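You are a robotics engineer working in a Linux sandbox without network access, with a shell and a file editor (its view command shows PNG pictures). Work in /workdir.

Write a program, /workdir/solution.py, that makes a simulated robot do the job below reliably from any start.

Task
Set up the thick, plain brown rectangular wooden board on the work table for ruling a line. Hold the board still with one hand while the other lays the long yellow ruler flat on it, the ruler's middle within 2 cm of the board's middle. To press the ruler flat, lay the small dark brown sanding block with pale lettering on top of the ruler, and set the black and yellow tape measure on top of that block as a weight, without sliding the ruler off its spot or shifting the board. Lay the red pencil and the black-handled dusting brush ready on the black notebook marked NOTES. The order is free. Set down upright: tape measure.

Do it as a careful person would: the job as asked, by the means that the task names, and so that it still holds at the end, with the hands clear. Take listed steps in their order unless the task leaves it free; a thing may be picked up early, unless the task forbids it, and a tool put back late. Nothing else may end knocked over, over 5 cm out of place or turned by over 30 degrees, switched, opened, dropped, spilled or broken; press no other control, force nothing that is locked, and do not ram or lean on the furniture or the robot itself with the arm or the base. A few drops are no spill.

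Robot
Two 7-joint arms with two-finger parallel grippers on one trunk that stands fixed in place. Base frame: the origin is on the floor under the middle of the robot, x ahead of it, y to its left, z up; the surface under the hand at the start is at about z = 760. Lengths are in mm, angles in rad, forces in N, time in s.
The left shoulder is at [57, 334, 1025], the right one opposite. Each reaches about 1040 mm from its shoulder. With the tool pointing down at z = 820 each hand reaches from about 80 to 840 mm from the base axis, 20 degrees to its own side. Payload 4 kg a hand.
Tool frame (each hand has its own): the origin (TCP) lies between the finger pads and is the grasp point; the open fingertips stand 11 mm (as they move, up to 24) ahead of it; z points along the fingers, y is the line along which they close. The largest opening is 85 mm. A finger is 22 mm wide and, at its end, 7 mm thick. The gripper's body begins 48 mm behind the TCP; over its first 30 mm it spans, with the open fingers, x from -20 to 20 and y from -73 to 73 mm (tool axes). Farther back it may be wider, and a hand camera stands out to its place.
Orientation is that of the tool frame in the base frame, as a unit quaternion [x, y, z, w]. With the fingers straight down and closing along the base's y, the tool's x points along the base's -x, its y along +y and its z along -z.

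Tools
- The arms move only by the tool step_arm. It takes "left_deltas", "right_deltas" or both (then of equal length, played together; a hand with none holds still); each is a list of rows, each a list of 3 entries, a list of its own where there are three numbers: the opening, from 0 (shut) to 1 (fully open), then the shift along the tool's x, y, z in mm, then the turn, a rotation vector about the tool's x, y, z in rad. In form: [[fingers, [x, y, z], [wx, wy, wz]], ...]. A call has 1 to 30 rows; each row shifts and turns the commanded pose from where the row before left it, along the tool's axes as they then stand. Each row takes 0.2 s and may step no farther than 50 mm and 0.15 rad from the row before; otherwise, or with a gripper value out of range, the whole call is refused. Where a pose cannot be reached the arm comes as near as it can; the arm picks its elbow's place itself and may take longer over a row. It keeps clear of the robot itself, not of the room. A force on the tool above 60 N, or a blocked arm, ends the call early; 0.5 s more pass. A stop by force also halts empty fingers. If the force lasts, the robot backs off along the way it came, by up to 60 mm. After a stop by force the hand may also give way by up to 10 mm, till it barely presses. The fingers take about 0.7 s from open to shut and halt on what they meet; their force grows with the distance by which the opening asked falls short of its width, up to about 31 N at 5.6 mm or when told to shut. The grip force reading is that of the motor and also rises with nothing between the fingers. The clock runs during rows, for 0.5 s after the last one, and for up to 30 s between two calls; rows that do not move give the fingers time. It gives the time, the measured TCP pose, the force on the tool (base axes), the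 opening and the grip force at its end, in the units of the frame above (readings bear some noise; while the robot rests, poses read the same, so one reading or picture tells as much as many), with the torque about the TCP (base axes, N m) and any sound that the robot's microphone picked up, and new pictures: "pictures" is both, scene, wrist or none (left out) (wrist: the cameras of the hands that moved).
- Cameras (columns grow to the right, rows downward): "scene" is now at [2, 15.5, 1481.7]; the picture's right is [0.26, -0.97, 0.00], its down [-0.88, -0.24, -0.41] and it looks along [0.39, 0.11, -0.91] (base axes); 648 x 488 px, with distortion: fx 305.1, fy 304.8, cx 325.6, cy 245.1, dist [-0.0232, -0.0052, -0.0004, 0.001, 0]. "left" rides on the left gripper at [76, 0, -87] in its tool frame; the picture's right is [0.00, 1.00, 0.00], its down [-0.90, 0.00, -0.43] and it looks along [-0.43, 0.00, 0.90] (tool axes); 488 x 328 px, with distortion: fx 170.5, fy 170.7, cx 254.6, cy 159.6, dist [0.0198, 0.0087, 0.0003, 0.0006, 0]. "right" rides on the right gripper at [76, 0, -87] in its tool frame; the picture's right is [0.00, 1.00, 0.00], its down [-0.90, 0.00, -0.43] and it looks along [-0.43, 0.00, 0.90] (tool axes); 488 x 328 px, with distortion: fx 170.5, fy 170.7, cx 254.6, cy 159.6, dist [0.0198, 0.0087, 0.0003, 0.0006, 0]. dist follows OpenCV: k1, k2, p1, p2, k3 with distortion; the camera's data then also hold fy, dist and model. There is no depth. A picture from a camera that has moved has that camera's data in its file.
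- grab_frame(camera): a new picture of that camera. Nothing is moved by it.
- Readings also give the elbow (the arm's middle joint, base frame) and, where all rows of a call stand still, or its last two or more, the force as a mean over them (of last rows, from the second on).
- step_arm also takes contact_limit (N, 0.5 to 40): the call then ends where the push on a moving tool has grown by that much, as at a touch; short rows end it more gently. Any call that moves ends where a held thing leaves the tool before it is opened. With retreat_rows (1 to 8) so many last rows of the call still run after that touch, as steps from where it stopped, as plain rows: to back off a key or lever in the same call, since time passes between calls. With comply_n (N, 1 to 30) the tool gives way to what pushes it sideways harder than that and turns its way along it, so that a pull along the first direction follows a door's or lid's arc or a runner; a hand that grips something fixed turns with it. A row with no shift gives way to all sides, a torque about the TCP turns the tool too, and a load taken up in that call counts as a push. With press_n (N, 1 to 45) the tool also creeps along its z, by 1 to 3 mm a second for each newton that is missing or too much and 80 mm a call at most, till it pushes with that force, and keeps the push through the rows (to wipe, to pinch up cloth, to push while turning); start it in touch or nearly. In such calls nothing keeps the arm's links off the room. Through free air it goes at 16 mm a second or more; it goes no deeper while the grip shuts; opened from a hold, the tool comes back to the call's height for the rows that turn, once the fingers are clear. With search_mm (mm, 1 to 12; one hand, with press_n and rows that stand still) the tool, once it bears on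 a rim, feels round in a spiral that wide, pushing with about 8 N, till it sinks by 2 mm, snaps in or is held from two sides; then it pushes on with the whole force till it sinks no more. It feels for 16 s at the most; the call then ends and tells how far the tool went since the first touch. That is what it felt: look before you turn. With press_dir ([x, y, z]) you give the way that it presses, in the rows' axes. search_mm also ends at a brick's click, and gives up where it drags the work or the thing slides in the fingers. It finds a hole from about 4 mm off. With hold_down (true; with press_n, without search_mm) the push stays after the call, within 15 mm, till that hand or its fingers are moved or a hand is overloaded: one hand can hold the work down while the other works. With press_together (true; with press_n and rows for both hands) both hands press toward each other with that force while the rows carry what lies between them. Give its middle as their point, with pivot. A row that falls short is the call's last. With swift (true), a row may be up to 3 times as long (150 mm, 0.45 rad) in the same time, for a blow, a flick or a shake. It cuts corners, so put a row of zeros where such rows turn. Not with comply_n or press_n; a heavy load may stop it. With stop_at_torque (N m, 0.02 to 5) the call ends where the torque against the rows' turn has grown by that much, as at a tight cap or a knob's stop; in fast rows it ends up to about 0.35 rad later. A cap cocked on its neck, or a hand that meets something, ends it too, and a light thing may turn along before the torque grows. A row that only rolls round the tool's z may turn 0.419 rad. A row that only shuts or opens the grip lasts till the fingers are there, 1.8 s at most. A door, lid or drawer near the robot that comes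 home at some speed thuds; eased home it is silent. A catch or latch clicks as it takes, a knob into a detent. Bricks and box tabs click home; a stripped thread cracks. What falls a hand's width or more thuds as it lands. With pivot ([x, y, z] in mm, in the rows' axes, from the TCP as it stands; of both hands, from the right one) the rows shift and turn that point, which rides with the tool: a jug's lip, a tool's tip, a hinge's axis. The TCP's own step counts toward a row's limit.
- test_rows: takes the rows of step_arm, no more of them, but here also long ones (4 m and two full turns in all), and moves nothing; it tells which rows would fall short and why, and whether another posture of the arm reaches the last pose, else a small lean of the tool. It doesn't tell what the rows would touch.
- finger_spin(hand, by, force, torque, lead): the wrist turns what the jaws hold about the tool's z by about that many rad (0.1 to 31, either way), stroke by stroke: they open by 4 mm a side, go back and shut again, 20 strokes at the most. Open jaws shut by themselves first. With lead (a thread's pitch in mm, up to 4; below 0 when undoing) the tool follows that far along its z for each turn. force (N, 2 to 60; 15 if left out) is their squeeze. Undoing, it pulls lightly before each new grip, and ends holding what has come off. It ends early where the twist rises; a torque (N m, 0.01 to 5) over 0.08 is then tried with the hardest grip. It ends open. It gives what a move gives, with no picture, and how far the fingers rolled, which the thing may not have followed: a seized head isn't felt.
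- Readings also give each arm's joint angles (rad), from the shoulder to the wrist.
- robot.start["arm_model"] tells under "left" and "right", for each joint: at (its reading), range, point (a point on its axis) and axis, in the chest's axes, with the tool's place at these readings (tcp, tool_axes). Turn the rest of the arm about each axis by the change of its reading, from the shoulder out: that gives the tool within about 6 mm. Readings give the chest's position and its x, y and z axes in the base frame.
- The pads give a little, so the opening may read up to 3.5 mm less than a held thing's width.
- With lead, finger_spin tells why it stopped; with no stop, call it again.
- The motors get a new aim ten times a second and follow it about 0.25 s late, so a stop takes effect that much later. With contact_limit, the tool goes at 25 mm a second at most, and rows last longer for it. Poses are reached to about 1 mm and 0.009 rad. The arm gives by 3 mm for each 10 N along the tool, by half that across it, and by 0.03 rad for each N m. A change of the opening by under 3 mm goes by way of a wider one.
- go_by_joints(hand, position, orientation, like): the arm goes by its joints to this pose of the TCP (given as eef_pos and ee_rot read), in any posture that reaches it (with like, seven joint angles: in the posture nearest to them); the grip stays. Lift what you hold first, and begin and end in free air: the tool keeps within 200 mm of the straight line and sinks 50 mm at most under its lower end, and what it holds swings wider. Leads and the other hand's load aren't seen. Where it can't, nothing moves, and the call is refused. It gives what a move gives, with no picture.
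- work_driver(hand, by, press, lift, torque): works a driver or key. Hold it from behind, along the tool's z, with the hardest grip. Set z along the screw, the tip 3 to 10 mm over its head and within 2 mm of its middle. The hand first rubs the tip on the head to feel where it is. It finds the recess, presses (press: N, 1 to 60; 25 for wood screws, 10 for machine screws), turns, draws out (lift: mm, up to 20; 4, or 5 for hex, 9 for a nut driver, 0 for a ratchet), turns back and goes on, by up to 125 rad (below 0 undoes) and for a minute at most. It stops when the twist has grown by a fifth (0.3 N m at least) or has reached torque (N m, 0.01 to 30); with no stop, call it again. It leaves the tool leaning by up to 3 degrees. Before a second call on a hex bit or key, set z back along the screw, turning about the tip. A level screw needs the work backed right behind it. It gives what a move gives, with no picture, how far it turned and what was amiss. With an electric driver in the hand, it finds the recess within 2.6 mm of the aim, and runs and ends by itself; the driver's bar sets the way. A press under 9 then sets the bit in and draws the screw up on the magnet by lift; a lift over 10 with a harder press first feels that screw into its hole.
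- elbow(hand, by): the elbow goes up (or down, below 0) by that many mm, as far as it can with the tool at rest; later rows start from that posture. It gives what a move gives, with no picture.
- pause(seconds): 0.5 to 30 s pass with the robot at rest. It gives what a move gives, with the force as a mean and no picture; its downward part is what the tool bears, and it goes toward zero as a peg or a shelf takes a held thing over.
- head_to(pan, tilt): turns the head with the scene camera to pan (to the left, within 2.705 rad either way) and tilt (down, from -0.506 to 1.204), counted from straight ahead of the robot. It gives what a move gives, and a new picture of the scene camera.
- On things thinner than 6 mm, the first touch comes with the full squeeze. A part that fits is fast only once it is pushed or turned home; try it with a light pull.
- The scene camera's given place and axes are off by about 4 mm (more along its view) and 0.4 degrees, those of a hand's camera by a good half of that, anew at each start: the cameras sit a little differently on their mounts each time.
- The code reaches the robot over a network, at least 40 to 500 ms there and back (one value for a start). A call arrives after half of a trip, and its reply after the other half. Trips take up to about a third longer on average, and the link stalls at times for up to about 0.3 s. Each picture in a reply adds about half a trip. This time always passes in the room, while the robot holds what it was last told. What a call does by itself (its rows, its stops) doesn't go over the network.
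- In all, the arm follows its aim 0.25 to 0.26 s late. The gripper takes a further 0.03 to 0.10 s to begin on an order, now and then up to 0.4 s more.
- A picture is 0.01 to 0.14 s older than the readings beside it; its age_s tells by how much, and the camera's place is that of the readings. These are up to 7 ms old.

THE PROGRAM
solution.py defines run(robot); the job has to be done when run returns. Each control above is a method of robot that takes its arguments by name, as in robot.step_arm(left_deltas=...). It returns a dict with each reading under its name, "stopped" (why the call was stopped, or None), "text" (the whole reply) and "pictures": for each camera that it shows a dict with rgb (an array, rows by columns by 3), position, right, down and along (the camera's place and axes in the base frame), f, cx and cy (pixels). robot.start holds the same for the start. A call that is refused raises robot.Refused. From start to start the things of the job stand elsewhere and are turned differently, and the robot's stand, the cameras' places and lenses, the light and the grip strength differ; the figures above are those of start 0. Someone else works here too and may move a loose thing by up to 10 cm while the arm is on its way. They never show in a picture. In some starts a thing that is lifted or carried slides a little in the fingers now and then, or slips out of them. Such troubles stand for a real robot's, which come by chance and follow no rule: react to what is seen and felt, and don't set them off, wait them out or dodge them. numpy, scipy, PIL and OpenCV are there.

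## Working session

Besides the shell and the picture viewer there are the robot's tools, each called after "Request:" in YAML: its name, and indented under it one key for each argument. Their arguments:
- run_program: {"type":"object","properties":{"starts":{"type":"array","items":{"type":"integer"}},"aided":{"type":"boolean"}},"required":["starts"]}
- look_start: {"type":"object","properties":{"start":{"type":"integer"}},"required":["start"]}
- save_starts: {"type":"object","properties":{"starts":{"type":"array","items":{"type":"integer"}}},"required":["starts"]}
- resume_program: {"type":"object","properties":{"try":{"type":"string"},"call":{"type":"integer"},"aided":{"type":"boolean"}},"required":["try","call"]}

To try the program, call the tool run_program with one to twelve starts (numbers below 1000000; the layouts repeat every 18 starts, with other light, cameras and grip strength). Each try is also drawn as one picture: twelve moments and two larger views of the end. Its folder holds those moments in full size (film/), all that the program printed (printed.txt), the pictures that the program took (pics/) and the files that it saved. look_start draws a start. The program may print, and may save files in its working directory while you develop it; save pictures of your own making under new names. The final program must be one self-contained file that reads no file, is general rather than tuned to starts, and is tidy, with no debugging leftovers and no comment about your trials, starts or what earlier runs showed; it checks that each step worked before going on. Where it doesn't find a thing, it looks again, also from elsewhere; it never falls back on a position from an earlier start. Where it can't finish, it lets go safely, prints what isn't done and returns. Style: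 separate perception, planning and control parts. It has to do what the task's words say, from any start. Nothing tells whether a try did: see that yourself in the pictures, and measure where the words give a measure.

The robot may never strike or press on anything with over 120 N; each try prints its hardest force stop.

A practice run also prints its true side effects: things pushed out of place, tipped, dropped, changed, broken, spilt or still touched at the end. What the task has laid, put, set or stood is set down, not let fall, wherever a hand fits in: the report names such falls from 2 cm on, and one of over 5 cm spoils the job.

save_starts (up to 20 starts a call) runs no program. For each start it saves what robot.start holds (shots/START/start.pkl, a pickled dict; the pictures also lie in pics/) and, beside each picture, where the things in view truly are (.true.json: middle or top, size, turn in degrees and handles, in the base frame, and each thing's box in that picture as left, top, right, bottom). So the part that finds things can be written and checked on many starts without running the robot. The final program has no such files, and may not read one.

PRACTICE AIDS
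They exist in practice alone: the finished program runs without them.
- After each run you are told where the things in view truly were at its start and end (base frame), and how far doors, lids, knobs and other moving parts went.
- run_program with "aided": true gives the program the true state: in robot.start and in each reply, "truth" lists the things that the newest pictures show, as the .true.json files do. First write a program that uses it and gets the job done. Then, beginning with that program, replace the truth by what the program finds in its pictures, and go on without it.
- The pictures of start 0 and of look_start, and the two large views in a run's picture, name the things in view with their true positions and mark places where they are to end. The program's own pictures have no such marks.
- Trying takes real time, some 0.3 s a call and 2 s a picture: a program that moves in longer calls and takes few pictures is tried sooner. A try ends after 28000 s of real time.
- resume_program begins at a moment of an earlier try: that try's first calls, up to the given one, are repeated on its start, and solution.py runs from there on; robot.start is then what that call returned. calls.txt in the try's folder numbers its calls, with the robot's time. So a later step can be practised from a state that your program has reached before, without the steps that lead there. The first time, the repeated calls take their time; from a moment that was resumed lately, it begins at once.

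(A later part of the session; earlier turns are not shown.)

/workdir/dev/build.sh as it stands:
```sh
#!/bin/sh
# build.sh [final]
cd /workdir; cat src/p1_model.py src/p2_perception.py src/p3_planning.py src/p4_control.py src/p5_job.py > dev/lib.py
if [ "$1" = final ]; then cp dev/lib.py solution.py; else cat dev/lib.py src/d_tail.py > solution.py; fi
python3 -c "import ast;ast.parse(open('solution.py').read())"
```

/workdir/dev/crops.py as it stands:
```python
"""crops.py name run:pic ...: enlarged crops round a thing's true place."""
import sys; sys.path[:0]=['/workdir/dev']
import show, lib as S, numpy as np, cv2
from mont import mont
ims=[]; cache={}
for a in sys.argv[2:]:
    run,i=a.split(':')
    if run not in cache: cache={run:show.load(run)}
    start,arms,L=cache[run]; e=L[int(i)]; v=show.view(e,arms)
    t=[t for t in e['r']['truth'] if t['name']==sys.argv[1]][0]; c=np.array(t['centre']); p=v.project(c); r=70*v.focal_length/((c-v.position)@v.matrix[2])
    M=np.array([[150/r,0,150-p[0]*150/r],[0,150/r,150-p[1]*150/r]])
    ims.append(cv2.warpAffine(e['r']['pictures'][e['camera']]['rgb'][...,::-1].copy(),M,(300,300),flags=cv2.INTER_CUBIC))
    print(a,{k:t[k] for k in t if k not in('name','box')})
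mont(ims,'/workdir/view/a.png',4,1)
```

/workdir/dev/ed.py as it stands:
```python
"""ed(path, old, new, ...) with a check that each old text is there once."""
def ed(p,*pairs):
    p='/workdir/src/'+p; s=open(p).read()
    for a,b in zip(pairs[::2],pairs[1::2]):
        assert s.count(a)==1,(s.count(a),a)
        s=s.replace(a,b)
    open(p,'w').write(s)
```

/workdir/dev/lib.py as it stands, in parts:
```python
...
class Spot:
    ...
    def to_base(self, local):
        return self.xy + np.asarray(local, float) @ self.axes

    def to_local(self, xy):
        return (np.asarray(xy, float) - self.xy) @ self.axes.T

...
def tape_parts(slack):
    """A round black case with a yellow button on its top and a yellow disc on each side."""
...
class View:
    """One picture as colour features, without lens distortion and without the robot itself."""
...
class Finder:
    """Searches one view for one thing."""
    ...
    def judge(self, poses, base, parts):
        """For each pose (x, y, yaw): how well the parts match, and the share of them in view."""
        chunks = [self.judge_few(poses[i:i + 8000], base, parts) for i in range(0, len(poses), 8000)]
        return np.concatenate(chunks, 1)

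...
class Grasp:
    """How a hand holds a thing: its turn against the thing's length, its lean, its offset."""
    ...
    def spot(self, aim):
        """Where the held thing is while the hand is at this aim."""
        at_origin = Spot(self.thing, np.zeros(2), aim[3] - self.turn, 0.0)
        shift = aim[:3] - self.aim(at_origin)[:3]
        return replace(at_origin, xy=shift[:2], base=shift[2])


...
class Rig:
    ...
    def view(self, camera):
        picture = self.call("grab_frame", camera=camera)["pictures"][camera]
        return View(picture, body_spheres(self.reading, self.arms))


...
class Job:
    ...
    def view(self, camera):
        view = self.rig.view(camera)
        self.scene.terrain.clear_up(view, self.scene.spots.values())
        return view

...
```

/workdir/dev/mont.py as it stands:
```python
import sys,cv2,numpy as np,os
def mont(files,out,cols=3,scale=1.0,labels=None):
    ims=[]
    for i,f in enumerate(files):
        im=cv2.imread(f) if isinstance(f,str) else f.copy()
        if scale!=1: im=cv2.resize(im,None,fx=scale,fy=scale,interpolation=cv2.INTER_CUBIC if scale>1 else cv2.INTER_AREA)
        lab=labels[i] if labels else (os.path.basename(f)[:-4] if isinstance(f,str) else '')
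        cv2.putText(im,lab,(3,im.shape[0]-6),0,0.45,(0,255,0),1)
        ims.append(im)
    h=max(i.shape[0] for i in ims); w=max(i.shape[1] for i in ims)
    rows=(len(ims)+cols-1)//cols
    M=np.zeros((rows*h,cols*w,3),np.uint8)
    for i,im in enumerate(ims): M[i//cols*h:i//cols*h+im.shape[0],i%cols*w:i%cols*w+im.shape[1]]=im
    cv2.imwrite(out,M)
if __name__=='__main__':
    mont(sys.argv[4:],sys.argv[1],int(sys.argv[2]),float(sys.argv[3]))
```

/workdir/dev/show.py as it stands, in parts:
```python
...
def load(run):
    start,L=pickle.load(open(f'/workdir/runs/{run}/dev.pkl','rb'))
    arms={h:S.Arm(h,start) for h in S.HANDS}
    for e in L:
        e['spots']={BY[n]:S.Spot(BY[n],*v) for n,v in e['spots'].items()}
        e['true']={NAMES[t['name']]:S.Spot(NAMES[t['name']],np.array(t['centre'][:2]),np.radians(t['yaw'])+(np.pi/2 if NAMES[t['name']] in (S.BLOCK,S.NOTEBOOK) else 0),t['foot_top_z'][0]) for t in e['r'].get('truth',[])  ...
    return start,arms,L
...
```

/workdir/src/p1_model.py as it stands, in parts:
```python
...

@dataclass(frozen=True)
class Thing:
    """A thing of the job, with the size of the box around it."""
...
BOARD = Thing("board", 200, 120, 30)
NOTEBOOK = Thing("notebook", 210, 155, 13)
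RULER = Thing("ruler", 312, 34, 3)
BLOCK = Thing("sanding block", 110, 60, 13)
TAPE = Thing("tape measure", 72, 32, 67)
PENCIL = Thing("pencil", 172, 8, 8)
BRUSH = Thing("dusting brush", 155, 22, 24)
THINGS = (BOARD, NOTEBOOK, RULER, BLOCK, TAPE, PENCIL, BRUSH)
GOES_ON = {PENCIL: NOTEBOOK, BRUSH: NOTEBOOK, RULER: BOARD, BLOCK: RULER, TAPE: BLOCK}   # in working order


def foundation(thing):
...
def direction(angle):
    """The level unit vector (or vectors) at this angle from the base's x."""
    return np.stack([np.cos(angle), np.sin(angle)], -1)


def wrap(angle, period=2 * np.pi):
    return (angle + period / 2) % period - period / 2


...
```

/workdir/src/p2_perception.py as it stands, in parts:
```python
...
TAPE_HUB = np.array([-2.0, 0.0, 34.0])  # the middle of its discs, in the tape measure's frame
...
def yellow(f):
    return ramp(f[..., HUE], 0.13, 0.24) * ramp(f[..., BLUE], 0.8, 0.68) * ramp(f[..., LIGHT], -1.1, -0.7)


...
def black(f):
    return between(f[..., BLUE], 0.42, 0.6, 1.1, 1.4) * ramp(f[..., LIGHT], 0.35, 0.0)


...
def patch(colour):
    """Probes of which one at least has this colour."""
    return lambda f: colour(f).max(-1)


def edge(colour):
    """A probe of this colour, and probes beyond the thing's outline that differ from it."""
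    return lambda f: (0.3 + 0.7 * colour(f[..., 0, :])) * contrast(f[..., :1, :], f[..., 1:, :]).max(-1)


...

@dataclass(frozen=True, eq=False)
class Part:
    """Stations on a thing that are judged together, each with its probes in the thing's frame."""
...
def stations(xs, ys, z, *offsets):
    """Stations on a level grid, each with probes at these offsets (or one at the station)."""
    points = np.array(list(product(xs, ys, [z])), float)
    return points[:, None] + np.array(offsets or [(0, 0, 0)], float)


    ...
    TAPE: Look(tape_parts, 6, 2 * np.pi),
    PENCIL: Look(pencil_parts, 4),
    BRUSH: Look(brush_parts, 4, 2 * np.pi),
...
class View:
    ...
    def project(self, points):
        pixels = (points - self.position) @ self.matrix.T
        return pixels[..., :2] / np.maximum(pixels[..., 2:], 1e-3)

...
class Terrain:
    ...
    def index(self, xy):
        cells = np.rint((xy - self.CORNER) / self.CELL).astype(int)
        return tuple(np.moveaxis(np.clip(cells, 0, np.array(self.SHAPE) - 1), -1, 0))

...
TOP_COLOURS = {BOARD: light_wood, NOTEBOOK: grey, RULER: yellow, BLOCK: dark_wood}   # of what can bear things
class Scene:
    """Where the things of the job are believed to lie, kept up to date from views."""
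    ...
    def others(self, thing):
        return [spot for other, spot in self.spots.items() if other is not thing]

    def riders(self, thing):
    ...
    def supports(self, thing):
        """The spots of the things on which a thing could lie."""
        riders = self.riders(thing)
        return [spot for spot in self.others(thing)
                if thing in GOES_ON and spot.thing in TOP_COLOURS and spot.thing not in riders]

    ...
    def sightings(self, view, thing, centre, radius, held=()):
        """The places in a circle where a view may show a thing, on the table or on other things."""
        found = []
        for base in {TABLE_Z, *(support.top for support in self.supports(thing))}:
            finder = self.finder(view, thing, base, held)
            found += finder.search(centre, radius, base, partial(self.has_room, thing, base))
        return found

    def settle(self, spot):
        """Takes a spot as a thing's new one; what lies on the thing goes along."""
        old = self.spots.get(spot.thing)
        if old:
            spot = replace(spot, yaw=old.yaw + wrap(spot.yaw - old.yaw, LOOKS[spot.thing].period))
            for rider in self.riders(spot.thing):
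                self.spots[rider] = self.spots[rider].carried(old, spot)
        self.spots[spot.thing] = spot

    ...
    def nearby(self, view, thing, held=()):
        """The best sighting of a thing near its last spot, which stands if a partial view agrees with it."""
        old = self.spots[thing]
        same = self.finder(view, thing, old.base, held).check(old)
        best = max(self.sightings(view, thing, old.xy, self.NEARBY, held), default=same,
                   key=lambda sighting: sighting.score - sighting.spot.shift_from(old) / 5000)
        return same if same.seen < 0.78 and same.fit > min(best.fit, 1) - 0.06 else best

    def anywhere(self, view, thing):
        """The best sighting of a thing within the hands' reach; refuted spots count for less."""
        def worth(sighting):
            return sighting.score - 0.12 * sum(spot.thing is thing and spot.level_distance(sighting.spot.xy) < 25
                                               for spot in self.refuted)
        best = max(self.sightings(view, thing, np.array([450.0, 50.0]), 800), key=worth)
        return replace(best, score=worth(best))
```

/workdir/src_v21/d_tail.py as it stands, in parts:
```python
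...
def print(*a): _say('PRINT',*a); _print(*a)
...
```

```bash
cd /workdir && cat > dev/ev_held.py <<'E'
import sys,pickle; sys.path[:0]=['/workdir/dev']
import lib as S, show, numpy as np
from dataclasses import replace
from scipy.spatial.transform import Rotation as R
np.set_printoptions(suppress=True,linewidth=220,precision=2)
D=pickle.load(open('/tmp/held.pkl','rb'))
for o in D:
    e=o['e']; h=e['held']; r=e['r']; hand=h['hand']
    ax=R.from_quat(r[hand+'_ee_rot']).as_matrix()
    hd,ro,ti=R.from_matrix(ax*[-1,1,-1]).as_euler('ZXY')
    aim=np.array([*r[hand+'_eef_pos'],hd,-ti,ro])
    g=S.Grasp(**{**h,'thing':S.TAPE}); s=g.spot(aim)
    v=S.View(r['pictures'][hand],np.array([[0,0,0,1.]]))
    f=S.Finder(v,S.TAPE); parts=S.tape_parts(2.5)[:5]
    al=np.arange(-24,25,3.0); poses=np.array([[*s.to_base([a,0]),s.yaw] for a in al])
    out=[]
    for dz in np.arange(5,-36,-5):
        sc,seen=f.judge(poses,s.base+dz,parts); out.append((sc.max(),al[sc.argmax()]))
    out=np.array(out)
    print(f"{o['name']:16}",round(h['turn']),'true',s.to_local(o['true'][0])[0].round(),round(o['true'][2]-s.base),out[:,0],out[out[:,0].argmax(),1])
E
python3 dev/ev_held.py; python3 - <<'E'
import sys,pickle; sys.path[:0]=['/workdir/dev']
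import numpy as np, cv2
from mont import mont
D=pickle.load(open('/tmp/held.pkl','rb'))
ims=[]
for i in (0,2,5,10,22,26):
    o=D[i]; ims.append(cv2.resize(o['e']['r']['pictures'][o['e']['camera']]['rgb'][60:,130:380,::-1].copy(),None,fx=1.6,fy=1.6))
mont(ims,'/workdir/view/a.png',3,1)
E
```

```text
017_start1:21    0 true -4.0 0 [0.84 0.88 0.96 0.95 0.82 0.81 0.62 0.32 0.31] 6.0
017_start3:33    0 true -3.0 -1 [0.81 0.82 0.88 0.84 0.8  0.62 0.33 0.33 0.32] 9.0
017_start4:27    3 true 0.0 0 [1.   1.   0.96 0.92 0.84 0.83 0.82 0.79 0.79] 12.0
017_start5:24    3 true -1.0 1 [0.96 0.96 0.95 0.95 0.91 0.81 0.89 0.94 0.95] 6.0
017_start6:20    3 true -3.0 -1 [1.   1.   0.99 0.95 0.82 0.81 0.8  0.79 0.79] 9.0
017_start9:21    3 true -10.0 -1 [0.93 0.93 0.94 0.96 0.91 0.95 0.95 0.9  0.84] 0.0
019_start10:20   3 true -3.0 -4 [1.   1.   0.98 0.96 0.95 0.9  0.81 0.8  0.79] 9.0
019_start11:20   3 true -3.0 -1 [0.99 0.97 0.96 0.95 0.91 0.81 0.8  0.8  0.86] 9.0
019_start3:23    0 true -4.0 0 [0.96 0.95 0.9  0.91 0.81 0.72 0.49 0.31 0.31] -6.0
019_start4:26    3 true -0.0 1 [1.   1.   0.96 0.91 0.82 0.82 0.8  0.79 0.79] 12.0
021_start106:23  3 true -11.0 -20 [0.87 0.91 0.91 0.92 0.91 0.89 0.89 0.89 0.85] 3.0
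021_start108:36  3 true -4.0 -1 [0.96 0.96 0.96 0.96 0.91 0.8  0.85 0.88 0.89] 3.0
021_start110:23  0 true -2.0 1 [0.72 0.62 0.62 0.62 0.6  0.46 0.28 0.27 0.27] -9.0
021_start113:23  3 true -7.0 -1 [0.95 0.96 0.95 0.94 0.92 0.95 0.95 0.84 0.78] 3.0
021_start114:27  3 true -2.0 2 [0.92 0.96 0.96 0.95 0.95 0.84 0.89 0.93 0.95] 3.0
021_start116:23  0 true -5.0 3 [0.73 0.66 0.64 0.68 0.63 0.29 0.28 0.28 0.28] -6.0
021_start121:20  3 true -7.0 -1 [0.99 1.   0.99 0.85 0.83 0.81 0.8  0.79 0.78] 9.0
021_start122:23  0 true -3.0 1 [0.73 0.74 0.69 0.67 0.66 0.35 0.28 0.28 0.28] 3.0
026_start200:23  0 true -5.0 2 [0.73 0.71 0.68 0.64 0.67 0.58 0.27 0.27 0.27] -9.0
026_start201:20  0 true -4.0 0 [0.88 0.8  0.79 0.74 0.69 0.42 0.29 0.29 0.28] -3.0
026_start203:23  3 true -8.0 2 [1.   0.97 0.87 0.82 0.81 0.8  0.79 0.73 0.67] 9.0
026_start204:23  3 true -4.0 2 [1.   0.98 0.93 0.83 0.82 0.81 0.8  0.79 0.79] 9.0
026_start205:28  3 true -20.0 -28 [0.8  0.85 0.84 0.83 0.85 0.86 0.86 0.86 0.83] -3.0
026_start205:62  0 true -1.0 0 [0.97 0.96 0.84 0.83 0.82 0.63 0.28 0.28 0.28] -6.0
026_start206:26  0 true -3.0 -1 [0.74 0.74 0.76 0.67 0.75 0.62 0.33 0.3  0.28] 3.0
026_start207:60  3 true -6.0 -1 [1.   0.98 0.96 0.84 0.83 0.82 0.81 0.8  0.79] 12.0
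026_start208:25  3 true -19.0 -29 [0.67 0.7  0.75 0.76 0.77 0.77 0.83 0.8  0.78] -3.0
```

View /workdir/view/a.png

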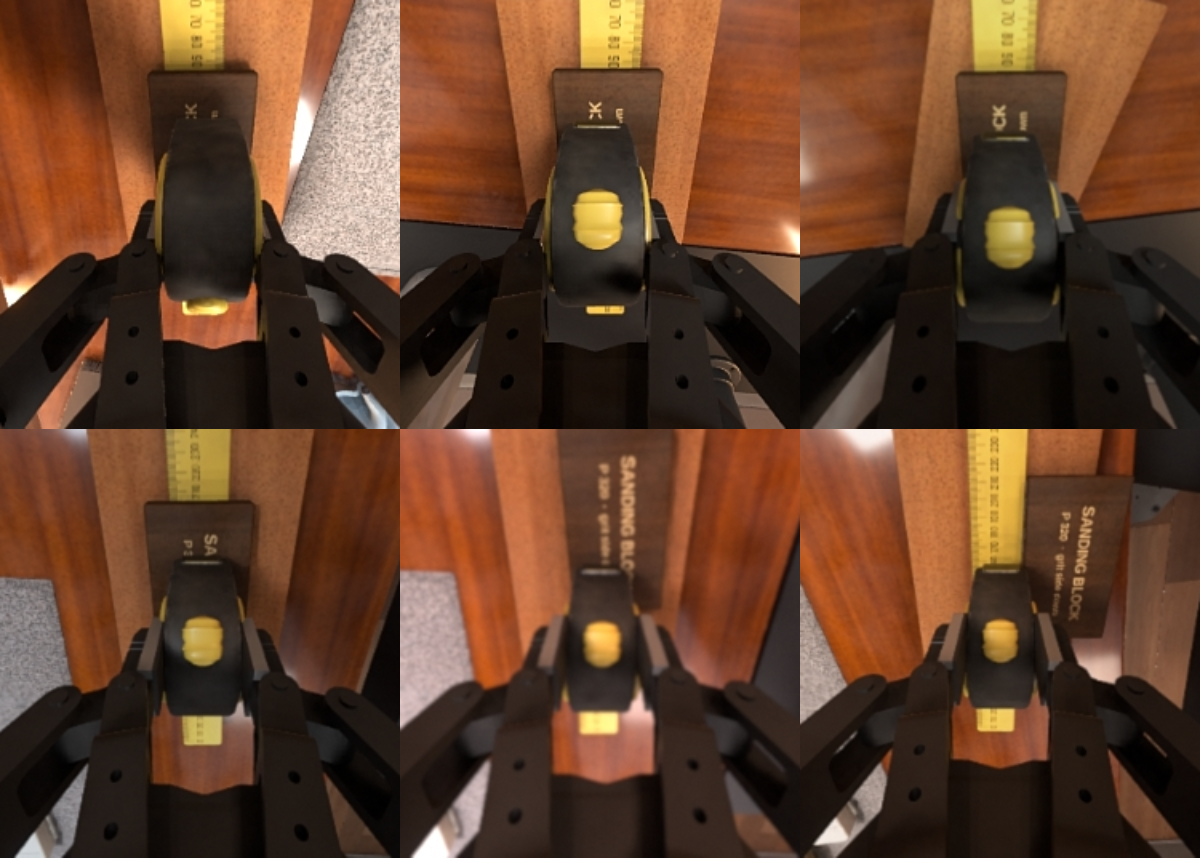

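```bash
cd /workdir && python3 dev/crops.py "tape measure" 026_start202:16 026_start202:17 026_start202:19 026_start202:24 026_start208:26 026_start208:30 026_start202:14 026_start208:23 | cut -c1-330; grep -h "left the tool" runs/*/log.txt | cut -c1-75
```

```text
026_start202:16 {'centre': [415.0, 215.0, 777.0], 'size': [72.0, 32.0, 67.0], 'yaw': 2.0, 'tilt': 90, 'foot_top_z': [760.0, 794.0]}
026_start202:17 {'centre': [415.0, 215.0, 777.0], 'size': [72.0, 32.0, 67.0], 'yaw': 2.0, 'tilt': 90, 'foot_top_z': [760.0, 794.0]}
026_start202:19 {'centre': [415.0, 215.0, 777.0], 'size': [72.0, 32.0, 67.0], 'yaw': 2.0, 'tilt': 90, 'foot_top_z': [760.0, 794.0]}
026_start202:24 {'centre': [415.0, 215.0, 777.0], 'size': [72.0, 32.0, 67.0], 'yaw': 2.0, 'tilt': 90, 'foot_top_z': [760.0, 794.0]}
026_start208:26 {'centre': [437.0, 53.0, 807.0], 'size': [72.0, 32.0, 67.0], 'yaw': -100.0, 'tilt': 94, 'foot_top_z': [788.0, 825.0]}
026_start208:30 {'centre': [437.0, 53.0, 807.0], 'size': [72.0, 32.0, 67.0], 'yaw': -100.0, 'tilt': 94, 'foot_top_z': [788.0, 825.0]}
026_start202:14 {'centre': [395.0, 425.0, 793.0], 'size': [72.0, 32.0, 67.0], 'yaw': -5.0, 'tilt': 1, 'foot_top_z': [760.0, 827.0]}
026_start208:23 {'centre': [439.0, 317.0, 793.0], 'size': [72.0, 32.0, 67.0], 'yaw': -107.0, 'tilt': 1, 'foot_top_z': [760.0, 827.0]}
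[ 148.9 #56] STOP step_arm stopped in row 11 (left hand): the held thing le
[ 201.6 #82] STOP step_arm stopped in row 8 (left hand): the held thing lef
[ 252.6 #108] STOP step_arm stopped in row 10 (left hand): the held thing l
[ 300.9 #132] STOP step_arm stopped in row 10 (left hand): the held thing l
[ 482.3 #201] STOP step_arm stopped in row 19 (right hand): the held thing 
[ 146.3 #64] STOP step_arm stopped in row 13 (left hand): the held thing le
[ 125.4 #55] STOP step_arm stopped in row 10 (right hand): the held thing l
[ 204.3 #89] STOP step_arm stopped in row 5 (left hand): the held thing lef
[ 271.7 #117] STOP step_arm stopped in row 10 (left hand): the held thing l
[ 183.9 #76] STOP step_arm stopped in row 10 (left hand): the held thing le
[ 243.2 #100] STOP step_arm stopped in row 13 (left hand): the held thing l
[ 236.6 #91] STOP step_arm stopped in row 9 (right hand): the held thing le
[ 147.1 #65] STOP step_arm stopped in row 16 (left hand): the held thing le
[ 154.2 #69] STOP step_arm stopped in row 10 (left hand): the held thing le
[ 507.4 #231] STOP step_arm stopped in row 8 (right hand): the held thing l
[ 189.1 #81] STOP step_arm stopped in row 3 (left hand): the held thing lef
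[ 246.6 #107] STOP step_arm stopped in row 13 (left hand): the held thing l
[ 297.2 #131] STOP step_arm stopped in row 12 (left hand): the held thing l
[ 135.3 #56] STOP step_arm stopped in row 7 (left hand): the held thing lef
```

View /workdir/view/a.png

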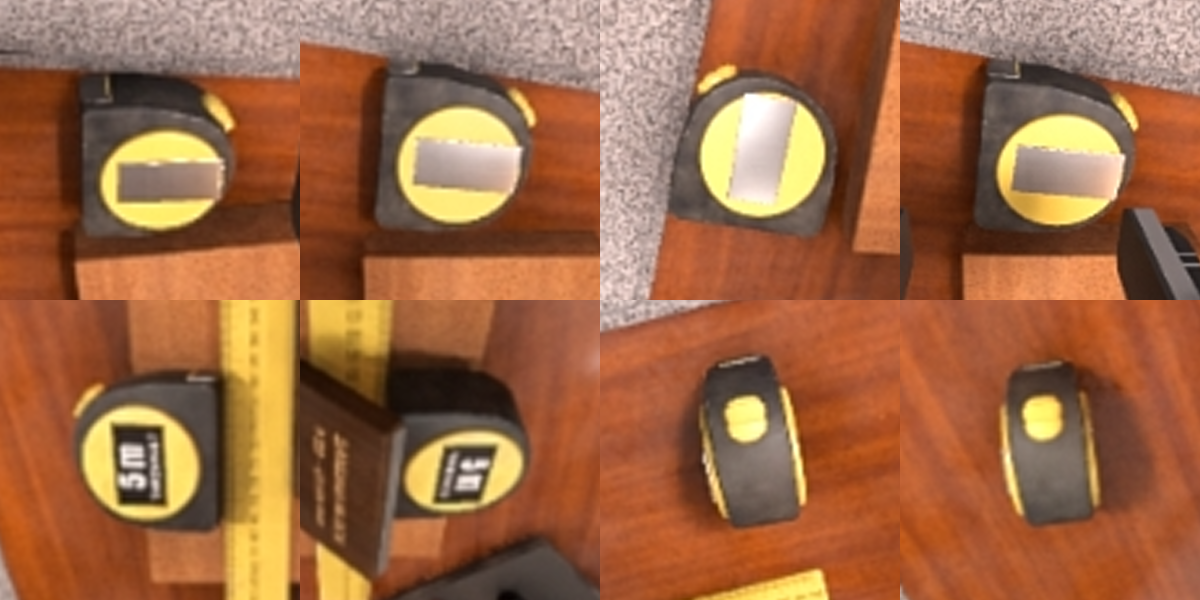

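```bash
cd /workdir && rm -rf src_v22 && cp -r src src_v22 && python3 - <<'E'
import sys; sys.path[:0]=['dev']
from ed import ed
ed('p1_model.py','''THINGS = (BOARD, NOTEBOOK, RULER, BLOCK, TAPE, PENCIL, BRUSH)
''','''THINGS = (BOARD, NOTEBOOK, RULER, BLOCK, TAPE, PENCIL, BRUSH)
TOPPLED = Thing("toppled tape measure", 68, 68, 32)     # its length runs from its foot to its top
OTHER_FORM = {TAPE: TOPPLED, TOPPLED: TAPE}
''')
ed('p2_perception.py','''@dataclass(frozen=True)
class Look:''','''def toppled_parts(slack):
    """The tape measure on its side: a yellow disc with a label or clip, in a black rim with a square foot."""
    def ring(degrees, *radii):
        points = direction(np.radians(degrees))[:, None] * np.array(radii)[:, None]
        return np.concatenate([points, np.full((len(degrees), len(radii), 1), TOPPLED.height)], -1)

    z, foot = TOPPLED.height, -TAPE_HUB[2]
    discs = [Part(patch(yellow), ring(np.arange(40, 171, 26) * sign, 25.5 - slack, 24), 1.5) for sign in (-1, 1)]
    corners = [Part(patch(black), stations([foot + 4, foot + 9], [y - 3, y + 2], z)) for y in (-27, 28)]
    sole = stations([foot], np.linspace(-27, 27, 7), z, (slack, 0, 0), (-slack, 0, 0), (-slack, 0, -z))
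    button = np.array([[(25, y, z / 2) for y in (-30, -26, 26, 30)]], float)
    return [*discs, Part(patch(black), ring(np.arange(0, 360, 30), 29, 28 + slack)), *corners,
            Part(edge(black), sole), Part(patch(yellow), button, 0.3)]


@dataclass(frozen=True)
class Look:''',
'''    PENCIL: Look(pencil_parts, 4),''','''    TOPPLED: Look(toppled_parts, 5, 2 * np.pi),
    PENCIL: Look(pencil_parts, 4),''',
'''        return [spot for other, spot in self.spots.items() if other is not thing]
''','''        return [spot for other, spot in self.spots.items() if other not in (thing, OTHER_FORM.get(thing))]
''',
'''                if thing in GOES_ON and spot.thing in TOP_COLOURS and spot.thing not in riders]''',
'''                if thing not in (BOARD, NOTEBOOK) and spot.thing in TOP_COLOURS and spot.thing not in riders]''',
'''        old = self.spots.get(spot.thing)
        if old:''','''        self.spots.pop(OTHER_FORM.get(spot.thing), None)
        old = self.spots.get(spot.thing)
        if old:''',
'''    def anywhere(self, view, thing):''','''    def in_any_form(self, view, thing):
        """The like, allowing for the tape measure having toppled over or been stood up."""
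        changed = self.sightings(view, OTHER_FORM[thing], self.spots[thing].xy, self.NEARBY) if thing in OTHER_FORM else []
        return max(self.nearby(view, thing), *changed, key=lambda sighting: sighting.score)

    def anywhere(self, view, thing):''')
E
dev/build.sh; cat > dev/ev_topple.py <<'E'
import sys,glob,os,time,pickle; sys.path[:0]=['/workdir/dev']
import lib as S, show, numpy as np
from dataclasses import replace
np.set_printoptions(suppress=True,linewidth=220,precision=1)
for d in sorted(sum([glob.glob('/workdir/runs/'+g) for g in sys.argv[2:]],[])):
    if not os.path.exists(d+'/dev.pkl'): continue
    start,arms,L=show.load(os.path.basename(d)); n=0
    for i,e in enumerate(L):
        if e['camera']=='scene' or S.TAPE not in e['true'] or e['held']: continue
        t=[t for t in e['r']['truth'] if t['name']=='tape measure'][0]
        if (t['tilt']>45)!=(sys.argv[1]=='lying'): continue
        v=show.view(e,arms); tr=e['true'][S.TAPE]
        p=v.project(np.array(t['centre'])); 
        if not(60<p[0]<430 and 20<p[1]<260) or np.hypot(*(tr.xy-e['r'][e['camera']+'_eef_pos'][:2]))>130: continue
        n+=1
        if n>10: break
        sc=S.Scene(); sc.spots=dict(e['spots'])
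        if S.TAPE not in sc.spots: sc.spots[S.TAPE]=replace(sc.spots.pop(S.TOPPLED),thing=S.TAPE)
        t0=time.time(); a=sc.nearby(v,S.TAPE); b=max(sc.sightings(v,S.TOPPLED,sc.spots[S.TAPE].xy,150),key=lambda s:s.score)
        print(f"{os.path.basename(d)}:{i:<3} tilt {t['tilt']:3} up {a.score:.2f}/{a.seen:.2f} lying {b.score:.2f}/{b.seen:.2f} fit {b.fit:.2f}",b.spot.to_local(tr.xy),round(np.degrees(S.wrap(b.spot.yaw-tr.yaw))),b.spot.base,f'{time.time()-t0:.1f}s')
E
python3 dev/ev_topple.py lying 026_start202 026_start208; python3 dev/ev_topple.py up 026_start200 026_start201 026_start205 026_start203
```

```text
026_start202:16  tilt  90 up 0.87/1.00 lying 0.96/1.00 fit 0.96 [-1.9  3. ] -91 760.0 0.8s
026_start202:17  tilt  90 up 0.83/1.00 lying 0.97/1.00 fit 0.97 [-1.9  0.8] -90 760.0 1.0s
026_start202:18  tilt  90 up 0.85/1.00 lying 0.90/0.99 fit 0.91 [2.1 2.2] -86 760.0 1.1s
026_start202:19  tilt  90 up 0.78/1.00 lying 1.00/1.00 fit 1.00 [-1.3  3.8] -89 760.0 1.0s
026_start202:20  tilt  90 up 0.84/1.00 lying 0.98/1.00 fit 0.98 [-1.6  0.8] -90 760.0 1.0s
026_start202:21  tilt  90 up 0.85/1.00 lying 0.88/0.98 fit 0.89 [2.2 1.6] -86 760.0 1.1s
026_start202:22  tilt  90 up 0.78/1.00 lying 1.00/1.00 fit 1.00 [-1.3  3.7] -90 760.0 1.0s
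026_start202:23  tilt  90 up 0.84/1.00 lying 0.97/1.00 fit 0.97 [-1.7  0.7] -90 760.0 1.0s
026_start202:24  tilt  90 up 0.82/1.00 lying 0.96/0.96 fit 0.99 [-2.1  2.6] -90 760.0 1.1s
026_start202:25  tilt  90 up 0.79/1.00 lying 1.00/1.00 fit 1.00 [-1.3  3.6] -89 760.0 1.0s
026_start208:26  tilt  94 up 0.94/1.00 lying 0.89/1.00 fit 0.89 [-1.9 -0.2] 91 790.0 1.4s
026_start208:28  tilt  94 up 0.67/0.89 lying 0.70/0.55 fit 0.99 [-70.5   1.8] 143 760.0 1.7s
026_start208:30  tilt  94 up 0.76/1.00 lying 0.88/1.00 fit 0.88 [-4.8 -3.2] 89 790.0 1.4s
026_start208:31  tilt  94 up 0.83/1.00 lying 0.98/1.00 fit 0.98 [-3.7 -0.8] 91 790.0 1.5s
026_start208:32  tilt  94 up 0.72/1.00 lying 0.85/1.00 fit 0.85 [-4.4 -4.9] 91 790.0 1.6s
026_start208:33  tilt  94 up 0.73/1.00 lying 0.91/1.00 fit 0.91 [-4.5 -4.7] 80 790.0 1.6s
026_start208:35  tilt  94 up 0.74/1.00 lying 0.86/1.00 fit 0.86 [-6.9 -5.5] 92 790.0 1.5s
026_start208:36  tilt  94 up 0.73/1.00 lying 0.89/1.00 fit 0.89 [-4.1 -4.9] 80 790.0 1.5s
026_start208:37  tilt  94 up 0.74/1.00 lying 0.86/1.00 fit 0.86 [-6.9 -5.4] 92 790.0 1.5s
026_start208:38  tilt  94 up 0.72/1.00 lying 0.88/1.00 fit 0.88 [-4.3 -5.5] 78 790.0 1.6s
026_start200:9   tilt   1 up 0.91/1.00 lying 0.58/1.00 fit 0.58 [-7.1 -4.5] -31 760.0 1.2s
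026_start200:10  tilt   1 up 0.90/1.00 lying 0.57/0.99 fit 0.57 [-11.9  -9.6] -37 760.0 1.4s
026_start200:11  tilt   1 up 0.91/1.00 lying 0.64/1.00 fit 0.64 [-5.3 -4.6] -31 760.0 1.1s
026_start200:21  tilt   1 up 0.92/1.00 lying 0.63/1.00 fit 0.63 [-5.5 -5.1] -31 760.0 0.9s
026_start200:22  tilt   1 up 0.87/1.00 lying 0.56/0.25 fit 1.06 [149.8 -39.9] -112 760.0 1.0s
026_start200:24  tilt   1 up 0.91/1.00 lying 0.55/1.00 fit 0.55 [-33.3 -53.6] -62 793.0 1.4s
026_start201:18  tilt   1 up 0.88/0.98 lying 0.74/1.00 fit 0.74 [13.1  5.7] 170 760.0 1.1s
026_start201:19  tilt   1 up 0.90/0.95 lying 0.77/0.94 fit 0.80 [16.5 -4.4] -159 760.0 1.3s
026_start201:21  tilt   0 up 0.98/1.00 lying 0.78/1.00 fit 0.78 [  45.8 -102.6] -116 793.0 1.3s
026_start203:9   tilt   1 up 0.91/1.00 lying 0.60/1.00 fit 0.60 [-18.8  -2.5] -88 760.0 0.8s
026_start203:10  tilt   1 up 0.93/1.00 lying 0.67/0.99 fit 0.67 [-4.3  6.5] -120 760.0 0.9s
026_start203:11  tilt   1 up 0.94/1.00 lying 0.62/1.00 fit 0.62 [-17.8  -2.3] -88 760.0 0.8s
026_start203:21  tilt   1 up 0.95/1.00 lying 0.62/1.00 fit 0.62 [-17.9  -1.6] -88 760.0 0.8s
026_start203:22  tilt   1 up 0.96/1.00 lying 0.68/0.98 fit 0.68 [-13.8  -8. ] -122 760.0 0.9s
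026_start203:24  tilt   1 up 0.96/1.00 lying 0.79/1.00 fit 0.79 [ 40.4 -90.4] 63 793.0 1.4s
026_start205:9   tilt   1 up 0.94/1.00 lying 0.57/1.00 fit 0.57 [-3.5  4.3] 34 760.0 1.0s
026_start205:10  tilt   1 up 0.96/1.00 lying 0.61/0.81 fit 0.65 [-54.7  32.6] 18 760.0 1.2s
026_start205:11  tilt   1 up 0.88/1.00 lying 0.58/1.00 fit 0.58 [-4.2 -2.5] -32 760.0 1.0s
026_start205:19  tilt   1 up 0.84/0.86 lying 0.67/0.79 fit 0.75 [-26.3   2.1] 82 760.0 1.0s
026_start205:26  tilt   1 up 0.90/1.00 lying 0.66/1.00 fit 0.66 [0.2 1.3] -93 760.0 0.9s
026_start205:27  tilt   1 up 0.92/1.00 lying 0.70/0.97 fit 0.71 [-5.3 -3.5] 107 760.0 0.9s
026_start205:29  tilt  14 up 0.95/1.00 lying 0.69/1.00 fit 0.69 [-18.6   0.6] 92 806.0 1.5s
026_start205:30  tilt  14 up 0.87/0.93 lying 0.64/1.00 fit 0.64 [-12.1  -0. ] -98 793.0 1.6s
026_start205:31  tilt  14 up 0.83/0.84 lying 0.66/0.95 fit 0.67 [-6.9 -3.6] -113 793.0 1.8s
026_start205:34  tilt   1 up 0.94/1.00 lying 0.62/0.63 fit 0.75 [-7.3 11.2] -124 760.0 1.4s
```

```bash
cd /workdir && python3 - <<'E'
import sys; sys.path[:0]=['dev']
from ed import ed
s=open('src/p2_perception.py').read()
a=s.index('def toppled_parts'); b=s.index('@dataclass(frozen=True)\nclass Look:')
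s=s[:a]+'''def toppled_parts(slack):
    """The tape measure on its side: a yellow disc with a label or clip, in a black rim with a square foot."""
    def arc(middle):
        points = direction(np.radians(middle + np.array([-22, 0, 22])))[:, None] * radii[:, None]
        return Part(rimmed_disc, np.dstack([points, np.full(points.shape[:2], z)]))

    z, foot, radii = TOPPLED.height, -TAPE_HUB[2], np.array([25.5 - slack, 24.5, 29, 28 + slack])
    corners = [Part(patch(black), stations([foot + 4, foot + 9], [y - 3, y + 2], z), 0.6) for y in (-27, 28)]
    sole = stations([foot], np.linspace(-27, 27, 7), z, (slack, 0, 0), (-slack, 0, 0), (-slack, 0, -z))
    button = np.array([[(25, y, z / 2) for y in (-30, -26, 26, 30)]], float)
    return [*map(arc, (180, 60, -60, 120, -120)), *corners, Part(edge(black), sole, 0.6), Part(patch(yellow), button, 0.2)]


'''+s[b:]
open('src/p2_perception.py','w').write(s)
ed('p2_perception.py','''@dataclass(frozen=True, eq=False)
class Part:''','''def rimmed_disc(f):
    """Two probes of which one is yellow, and two of which one is black."""
    return yellow(f[..., :2, :]).max(-1) * black(f[..., 2:, :]).max(-1)


@dataclass(frozen=True, eq=False)
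class Part:''')
E
dev/build.sh; python3 dev/ev_topple.py lying 026_start202 026_start208; python3 dev/ev_topple.py up 026_start200 026_start201 026_start205 026_start203
```

```text
026_start202:16  tilt  90 up 0.87/1.00 lying 0.78/0.98 fit 0.79 [-4.7 -0.1] -154 760.0 0.8s
026_start202:17  tilt  90 up 0.83/1.00 lying 0.81/1.00 fit 0.81 [-1.3  2.2] -92 760.0 1.0s
026_start202:18  tilt  90 up 0.85/1.00 lying 0.88/0.99 fit 0.89 [1.8 1.2] -84 760.0 1.2s
026_start202:19  tilt  90 up 0.78/1.00 lying 0.99/1.00 fit 0.99 [-0.9  4.5] -89 760.0 1.0s
026_start202:20  tilt  90 up 0.84/1.00 lying 0.85/1.00 fit 0.85 [-1.4  2.2] -92 760.0 1.0s
026_start202:21  tilt  90 up 0.85/1.00 lying 0.85/0.98 fit 0.86 [2.  1.2] -82 760.0 1.2s
026_start202:22  tilt  90 up 0.78/1.00 lying 0.99/1.00 fit 0.99 [-0.9  4.4] -89 760.0 1.1s
026_start202:23  tilt  90 up 0.84/1.00 lying 0.81/1.00 fit 0.81 [-1.5  2.2] -92 760.0 1.1s
026_start202:24  tilt  90 up 0.82/1.00 lying 0.86/0.92 fit 0.90 [-2.6  4.1] -92 760.0 1.2s
026_start202:25  tilt  90 up 0.79/1.00 lying 0.99/1.00 fit 0.99 [-0.8  4.2] -88 760.0 1.0s
026_start208:26  tilt  94 up 0.94/1.00 lying 0.73/1.00 fit 0.73 [-1.7 -1.4] 109 790.0 1.5s
026_start208:28  tilt  94 up 0.67/0.89 lying 0.66/0.49 fit 0.99 [-58.  -37.9] 109 760.0 1.7s
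026_start208:30  tilt  94 up 0.76/1.00 lying 0.64/1.00 fit 0.64 [ 14.7 -12.8] 50 806.0 1.5s
026_start208:31  tilt  94 up 0.83/1.00 lying 0.97/1.00 fit 0.97 [-3.1 -0.5] 91 790.0 1.6s
026_start208:32  tilt  94 up 0.72/1.00 lying 0.61/1.00 fit 0.61 [-2.4 -4.1] 64 790.0 1.6s
026_start208:33  tilt  94 up 0.73/1.00 lying 0.91/1.00 fit 0.91 [-5.2 -3. ] 99 790.0 1.6s
026_start208:35  tilt  94 up 0.74/1.00 lying 0.72/1.00 fit 0.72 [-0.  -4.8] 36 790.0 1.5s
026_start208:36  tilt  94 up 0.73/1.00 lying 0.87/1.00 fit 0.87 [-4.8 -3. ] 100 790.0 1.5s
026_start208:37  tilt  94 up 0.74/1.00 lying 0.70/1.00 fit 0.70 [ 0.3 -4.6] 35 790.0 1.4s
026_start208:38  tilt  94 up 0.72/1.00 lying 0.86/1.00 fit 0.86 [-5.1 -3.4] 100 790.0 1.5s
026_start200:9   tilt   1 up 0.91/1.00 lying 0.48/0.16 fit 0.74 [143.8  72.3] -20 763.0 1.2s
026_start200:10  tilt   1 up 0.90/1.00 lying 0.51/0.15 fit 1.09 [ 99.9 -33.9] -120 760.0 1.3s
026_start200:11  tilt   1 up 0.91/1.00 lying 0.47/0.32 fit 0.52 [164.5 -19.4] -127 760.0 1.0s
026_start200:21  tilt   1 up 0.92/1.00 lying 0.51/0.30 fit 0.70 [158.5 -46.2] -119 760.0 0.8s
026_start200:22  tilt   1 up 0.87/1.00 lying 0.53/0.19 fit 1.13 [148.9 -27.2] -117 760.0 0.9s
026_start200:24  tilt   1 up 0.91/1.00 lying 0.51/0.27 fit 0.70 [ -19.2 -100.2] -82 760.0 1.4s
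026_start201:18  tilt   1 up 0.88/0.98 lying 0.56/0.31 fit 0.90 [-67.1  78.4] 14 760.0 1.2s
026_start201:19  tilt   1 up 0.90/0.95 lying 0.58/0.30 fit 1.04 [-45.4 139.8] 17 760.0 1.5s
026_start201:21  tilt   0 up 0.98/1.00 lying 0.63/1.00 fit 0.63 [ 37.8 111.2] 112 793.0 1.4s
026_start203:9   tilt   1 up 0.91/1.00 lying 0.46/0.15 fit 0.50 [162.4  23.8] 176 760.0 0.9s
026_start203:10  tilt   1 up 0.93/1.00 lying 0.54/0.30 fit 0.81 [ -44.3 -115.4] 73 760.0 0.9s
026_start203:11  tilt   1 up 0.94/1.00 lying 0.43/1.00 fit 0.43 [-16.4  -6.2] -92 760.0 0.8s
026_start203:21  tilt   1 up 0.95/1.00 lying 0.50/0.27 fit 0.66 [142.8  72.4] -77 760.0 0.9s
026_start203:22  tilt   1 up 0.96/1.00 lying 0.51/0.15 fit 1.09 [ 96.1 -29.9] 62 760.0 1.0s
026_start203:24  tilt   1 up 0.96/1.00 lying 0.55/1.00 fit 0.55 [ 37.2 -94.1] 66 793.0 1.4s
026_start205:9   tilt   1 up 0.94/1.00 lying 0.46/0.28 fit 0.50 [162.2  29.8] 123 760.0 1.1s
026_start205:10  tilt   1 up 0.96/1.00 lying 0.53/0.18 fit 1.07 [98.9 10.7] 132 763.0 1.2s
026_start205:11  tilt   1 up 0.88/1.00 lying 0.53/0.34 fit 0.75 [  81.  -146.5] -71 760.0 1.0s
026_start205:19  tilt   1 up 0.84/0.86 lying 0.55/0.28 fit 0.96 [-15.1 -50.8] 50 760.0 1.1s
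026_start205:26  tilt   1 up 0.90/1.00 lying 0.44/1.00 fit 0.44 [-0.8  1.2] -171 760.0 0.8s
026_start205:27  tilt   1 up 0.92/1.00 lying 0.53/0.19 fit 1.13 [123.8  51.5] -81 760.0 1.0s
026_start205:29  tilt  14 up 0.95/1.00 lying 0.50/1.00 fit 0.50 [-18.2  -4.9] 98 793.0 1.7s
026_start205:30  tilt  14 up 0.87/0.93 lying 0.62/0.39 fit 1.02 [-35.   55.4] -124 793.0 1.8s
026_start205:31  tilt  14 up 0.83/0.84 lying 0.52/0.17 fit 1.08 [-15.4  58.7] -104 793.0 1.9s
026_start205:34  tilt   1 up 0.94/1.00 lying 0.44/0.54 fit 0.44 [9.7 0.2] -101 760.0 1.5s
```

```bash
cd /workdir && python3 - <<'E'
import sys; sys.path[:0]=['dev']
from ed import ed
s=open('src/p2_perception.py').read()
a=s.index('def toppled_parts'); b=s.index('@dataclass(frozen=True)\nclass Look:')
s=s[:a]+'''def toppled_parts(slack):
    """The tape measure on its side: a yellow disc with a label or clip, in a dark rim with a square foot."""
    def ring(degrees, *radii):
        points = direction(np.radians(degrees))[:, None] * np.array(radii)[:, None]
        return np.dstack([points, np.full(points.shape[:2], z)])

    def not_yellow(f):
        return 1 - yellow(f).min(-1)

    z, foot = TOPPLED.height, -TAPE_HUB[2]
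    arcs = [Part(patch(yellow), ring(middle + np.array([-22, 0, 22]), 25 - slack, 24))
            for middle in (180, 60, -60, 120, -120)]
    middle = Part(not_yellow, stations([-5, 5], [-5, 5], z))
    rim = Part(not_yellow, ring(np.arange(0, 360, 30), 30, 29 + slack))
    corners = [Part(patch(black), stations([foot + 4, foot + 9], [y - 2, y + 2], z), 0.7) for y in (-27, 27)]
    sole = stations([foot], np.linspace(-27, 27, 7), z, (slack, 0, 0), (-slack, 0, 0), (-slack, 0, -z))
    return [*arcs, middle, rim, *corners, Part(edge(black), sole, 0.7)]


'''+s[b:]
open('src/p2_perception.py','w').write(s)
ed('p2_perception.py','''def rimmed_disc(f):
    """Two probes of which one is yellow, and two of which one is black."""
    return yellow(f[..., :2, :]).max(-1) * black(f[..., 2:, :]).max(-1)


''','')
E
dev/build.sh; python3 dev/ev_topple.py lying 026_start202 026_start208; python3 dev/ev_topple.py up 026_start200 026_start201 026_start205 026_start203 | cut -c1-70
```

```text
026_start202:16  tilt  90 up 0.87/1.00 lying 0.99/0.99 fit 1.00 [-2.3  5.4] -91 760.0 0.7s
026_start202:17  tilt  90 up 0.83/1.00 lying 1.00/1.00 fit 1.00 [-2.2  2.1] -90 760.0 0.9s
026_start202:18  tilt  90 up 0.85/1.00 lying 0.91/0.99 fit 0.92 [2.2 1.5] -88 760.0 1.1s
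026_start202:19  tilt  90 up 0.78/1.00 lying 1.00/1.00 fit 1.00 [-0.7  3.8] -88 760.0 1.0s
026_start202:20  tilt  90 up 0.84/1.00 lying 1.00/1.00 fit 1.00 [-1.7  1.9] -89 760.0 1.0s
026_start202:21  tilt  90 up 0.85/1.00 lying 0.89/0.98 fit 0.90 [2.6 0.5] -88 760.0 1.1s
026_start202:22  tilt  90 up 0.78/1.00 lying 1.00/1.00 fit 1.00 [-0.8  3.7] -89 760.0 1.0s
026_start202:23  tilt  90 up 0.84/1.00 lying 1.00/1.00 fit 1.00 [-1.8  1.9] -90 760.0 0.9s
026_start202:24  tilt  90 up 0.82/1.00 lying 0.98/0.96 fit 1.01 [-2.4  3.1] -90 760.0 1.1s
026_start202:25  tilt  90 up 0.79/1.00 lying 1.00/1.00 fit 1.00 [-0.8  3.5] -88 760.0 0.9s
026_start208:26  tilt  94 up 0.94/1.00 lying 0.94/1.00 fit 0.94 [-2.6 -1.6] 91 790.0 1.3s
026_start208:28  tilt  94 up 0.67/0.89 lying 0.71/0.64 fit 0.92 [-70.   15.3] 155 760.0 1.5s
026_start208:30  tilt  94 up 0.76/1.00 lying 0.96/1.00 fit 0.96 [-5.4 -1.8] 89 790.0 1.2s
026_start208:31  tilt  94 up 0.83/1.00 lying 0.99/1.00 fit 0.99 [-4.4 -1.2] 91 790.0 1.3s
026_start208:32  tilt  94 up 0.72/1.00 lying 0.94/1.00 fit 0.94 [-6.3 -4. ] 93 790.0 1.3s
026_start208:33  tilt  94 up 0.73/1.00 lying 0.94/1.00 fit 0.94 [-4.1 -4.5] 81 790.0 1.3s
026_start208:35  tilt  94 up 0.74/1.00 lying 0.94/1.00 fit 0.94 [-7.  -4.8] 92 790.0 1.3s
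026_start208:36  tilt  94 up 0.73/1.00 lying 0.92/1.00 fit 0.92 [-4.3 -4.7] 79 790.0 1.3s
026_start208:37  tilt  94 up 0.74/1.00 lying 0.94/1.00 fit 0.94 [-6.8 -4.8] 92 790.0 1.3s
026_start208:38  tilt  94 up 0.72/1.00 lying 0.92/1.00 fit 0.92 [-4.4 -5.2] 78 790.0 1.3s
026_start200:9   tilt   1 up 0.91/1.00 lying 0.73/1.00 fit 0.73 [7.7 1
026_start200:10  tilt   1 up 0.90/1.00 lying 0.66/0.99 fit 0.66 [-12.6
026_start200:11  tilt   1 up 0.91/1.00 lying 0.70/1.00 fit 0.70 [-5.2 
026_start200:21  tilt   1 up 0.92/1.00 lying 0.69/1.00 fit 0.69 [-5.9 
026_start200:22  tilt   1 up 0.87/1.00 lying 0.65/0.99 fit 0.66 [-12.4
026_start200:24  tilt   1 up 0.91/1.00 lying 0.71/1.00 fit 0.71 [ 4.9 
026_start201:18  tilt   1 up 0.88/0.98 lying 0.83/0.99 fit 0.83 [6.8 0
026_start201:19  tilt   1 up 0.90/0.95 lying 0.80/0.95 fit 0.82 [15.3 
026_start201:21  tilt   0 up 0.98/1.00 lying 0.70/1.00 fit 0.70 [3.8 2
026_start203:9   tilt   1 up 0.91/1.00 lying 0.75/1.00 fit 0.75 [-3.8 
026_start203:10  tilt   1 up 0.93/1.00 lying 0.76/0.98 fit 0.76 [-12. 
026_start203:11  tilt   1 up 0.94/1.00 lying 0.71/1.00 fit 0.71 [-4.5 
026_start203:21  tilt   1 up 0.95/1.00 lying 0.73/1.00 fit 0.73 [-5.6 
026_start203:22  tilt   1 up 0.96/1.00 lying 0.73/0.99 fit 0.73 [-8.8 
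026_start203:24  tilt   1 up 0.96/1.00 lying 0.76/1.00 fit 0.76 [-1.8 
026_start205:9   tilt   1 up 0.94/1.00 lying 0.70/1.00 fit 0.70 [-5.9 
026_start205:10  tilt   1 up 0.96/1.00 lying 0.67/0.99 fit 0.67 [-10.3
026_start205:11  tilt   1 up 0.88/1.00 lying 0.69/1.00 fit 0.69 [-5.8 
026_start205:19  tilt   1 up 0.84/0.86 lying 0.71/0.70 fit 0.87 [-2.9 
026_start205:26  tilt   1 up 0.90/1.00 lying 0.77/1.00 fit 0.77 [-5.9 
026_start205:27  tilt   1 up 0.92/1.00 lying 0.74/0.97 fit 0.75 [-11.6
026_start205:29  tilt  14 up 0.95/1.00 lying 0.67/1.00 fit 0.67 [-18.4
026_start205:30  tilt  14 up 0.87/0.93 lying 0.69/0.95 fit 0.71 [-16.5
026_start205:31  tilt  14 up 0.83/0.84 lying 0.65/0.75 fit 0.74 [-0.3 
026_start205:34  tilt   1 up 0.94/1.00 lying 0.71/1.00 fit 0.71 [14.8 
```

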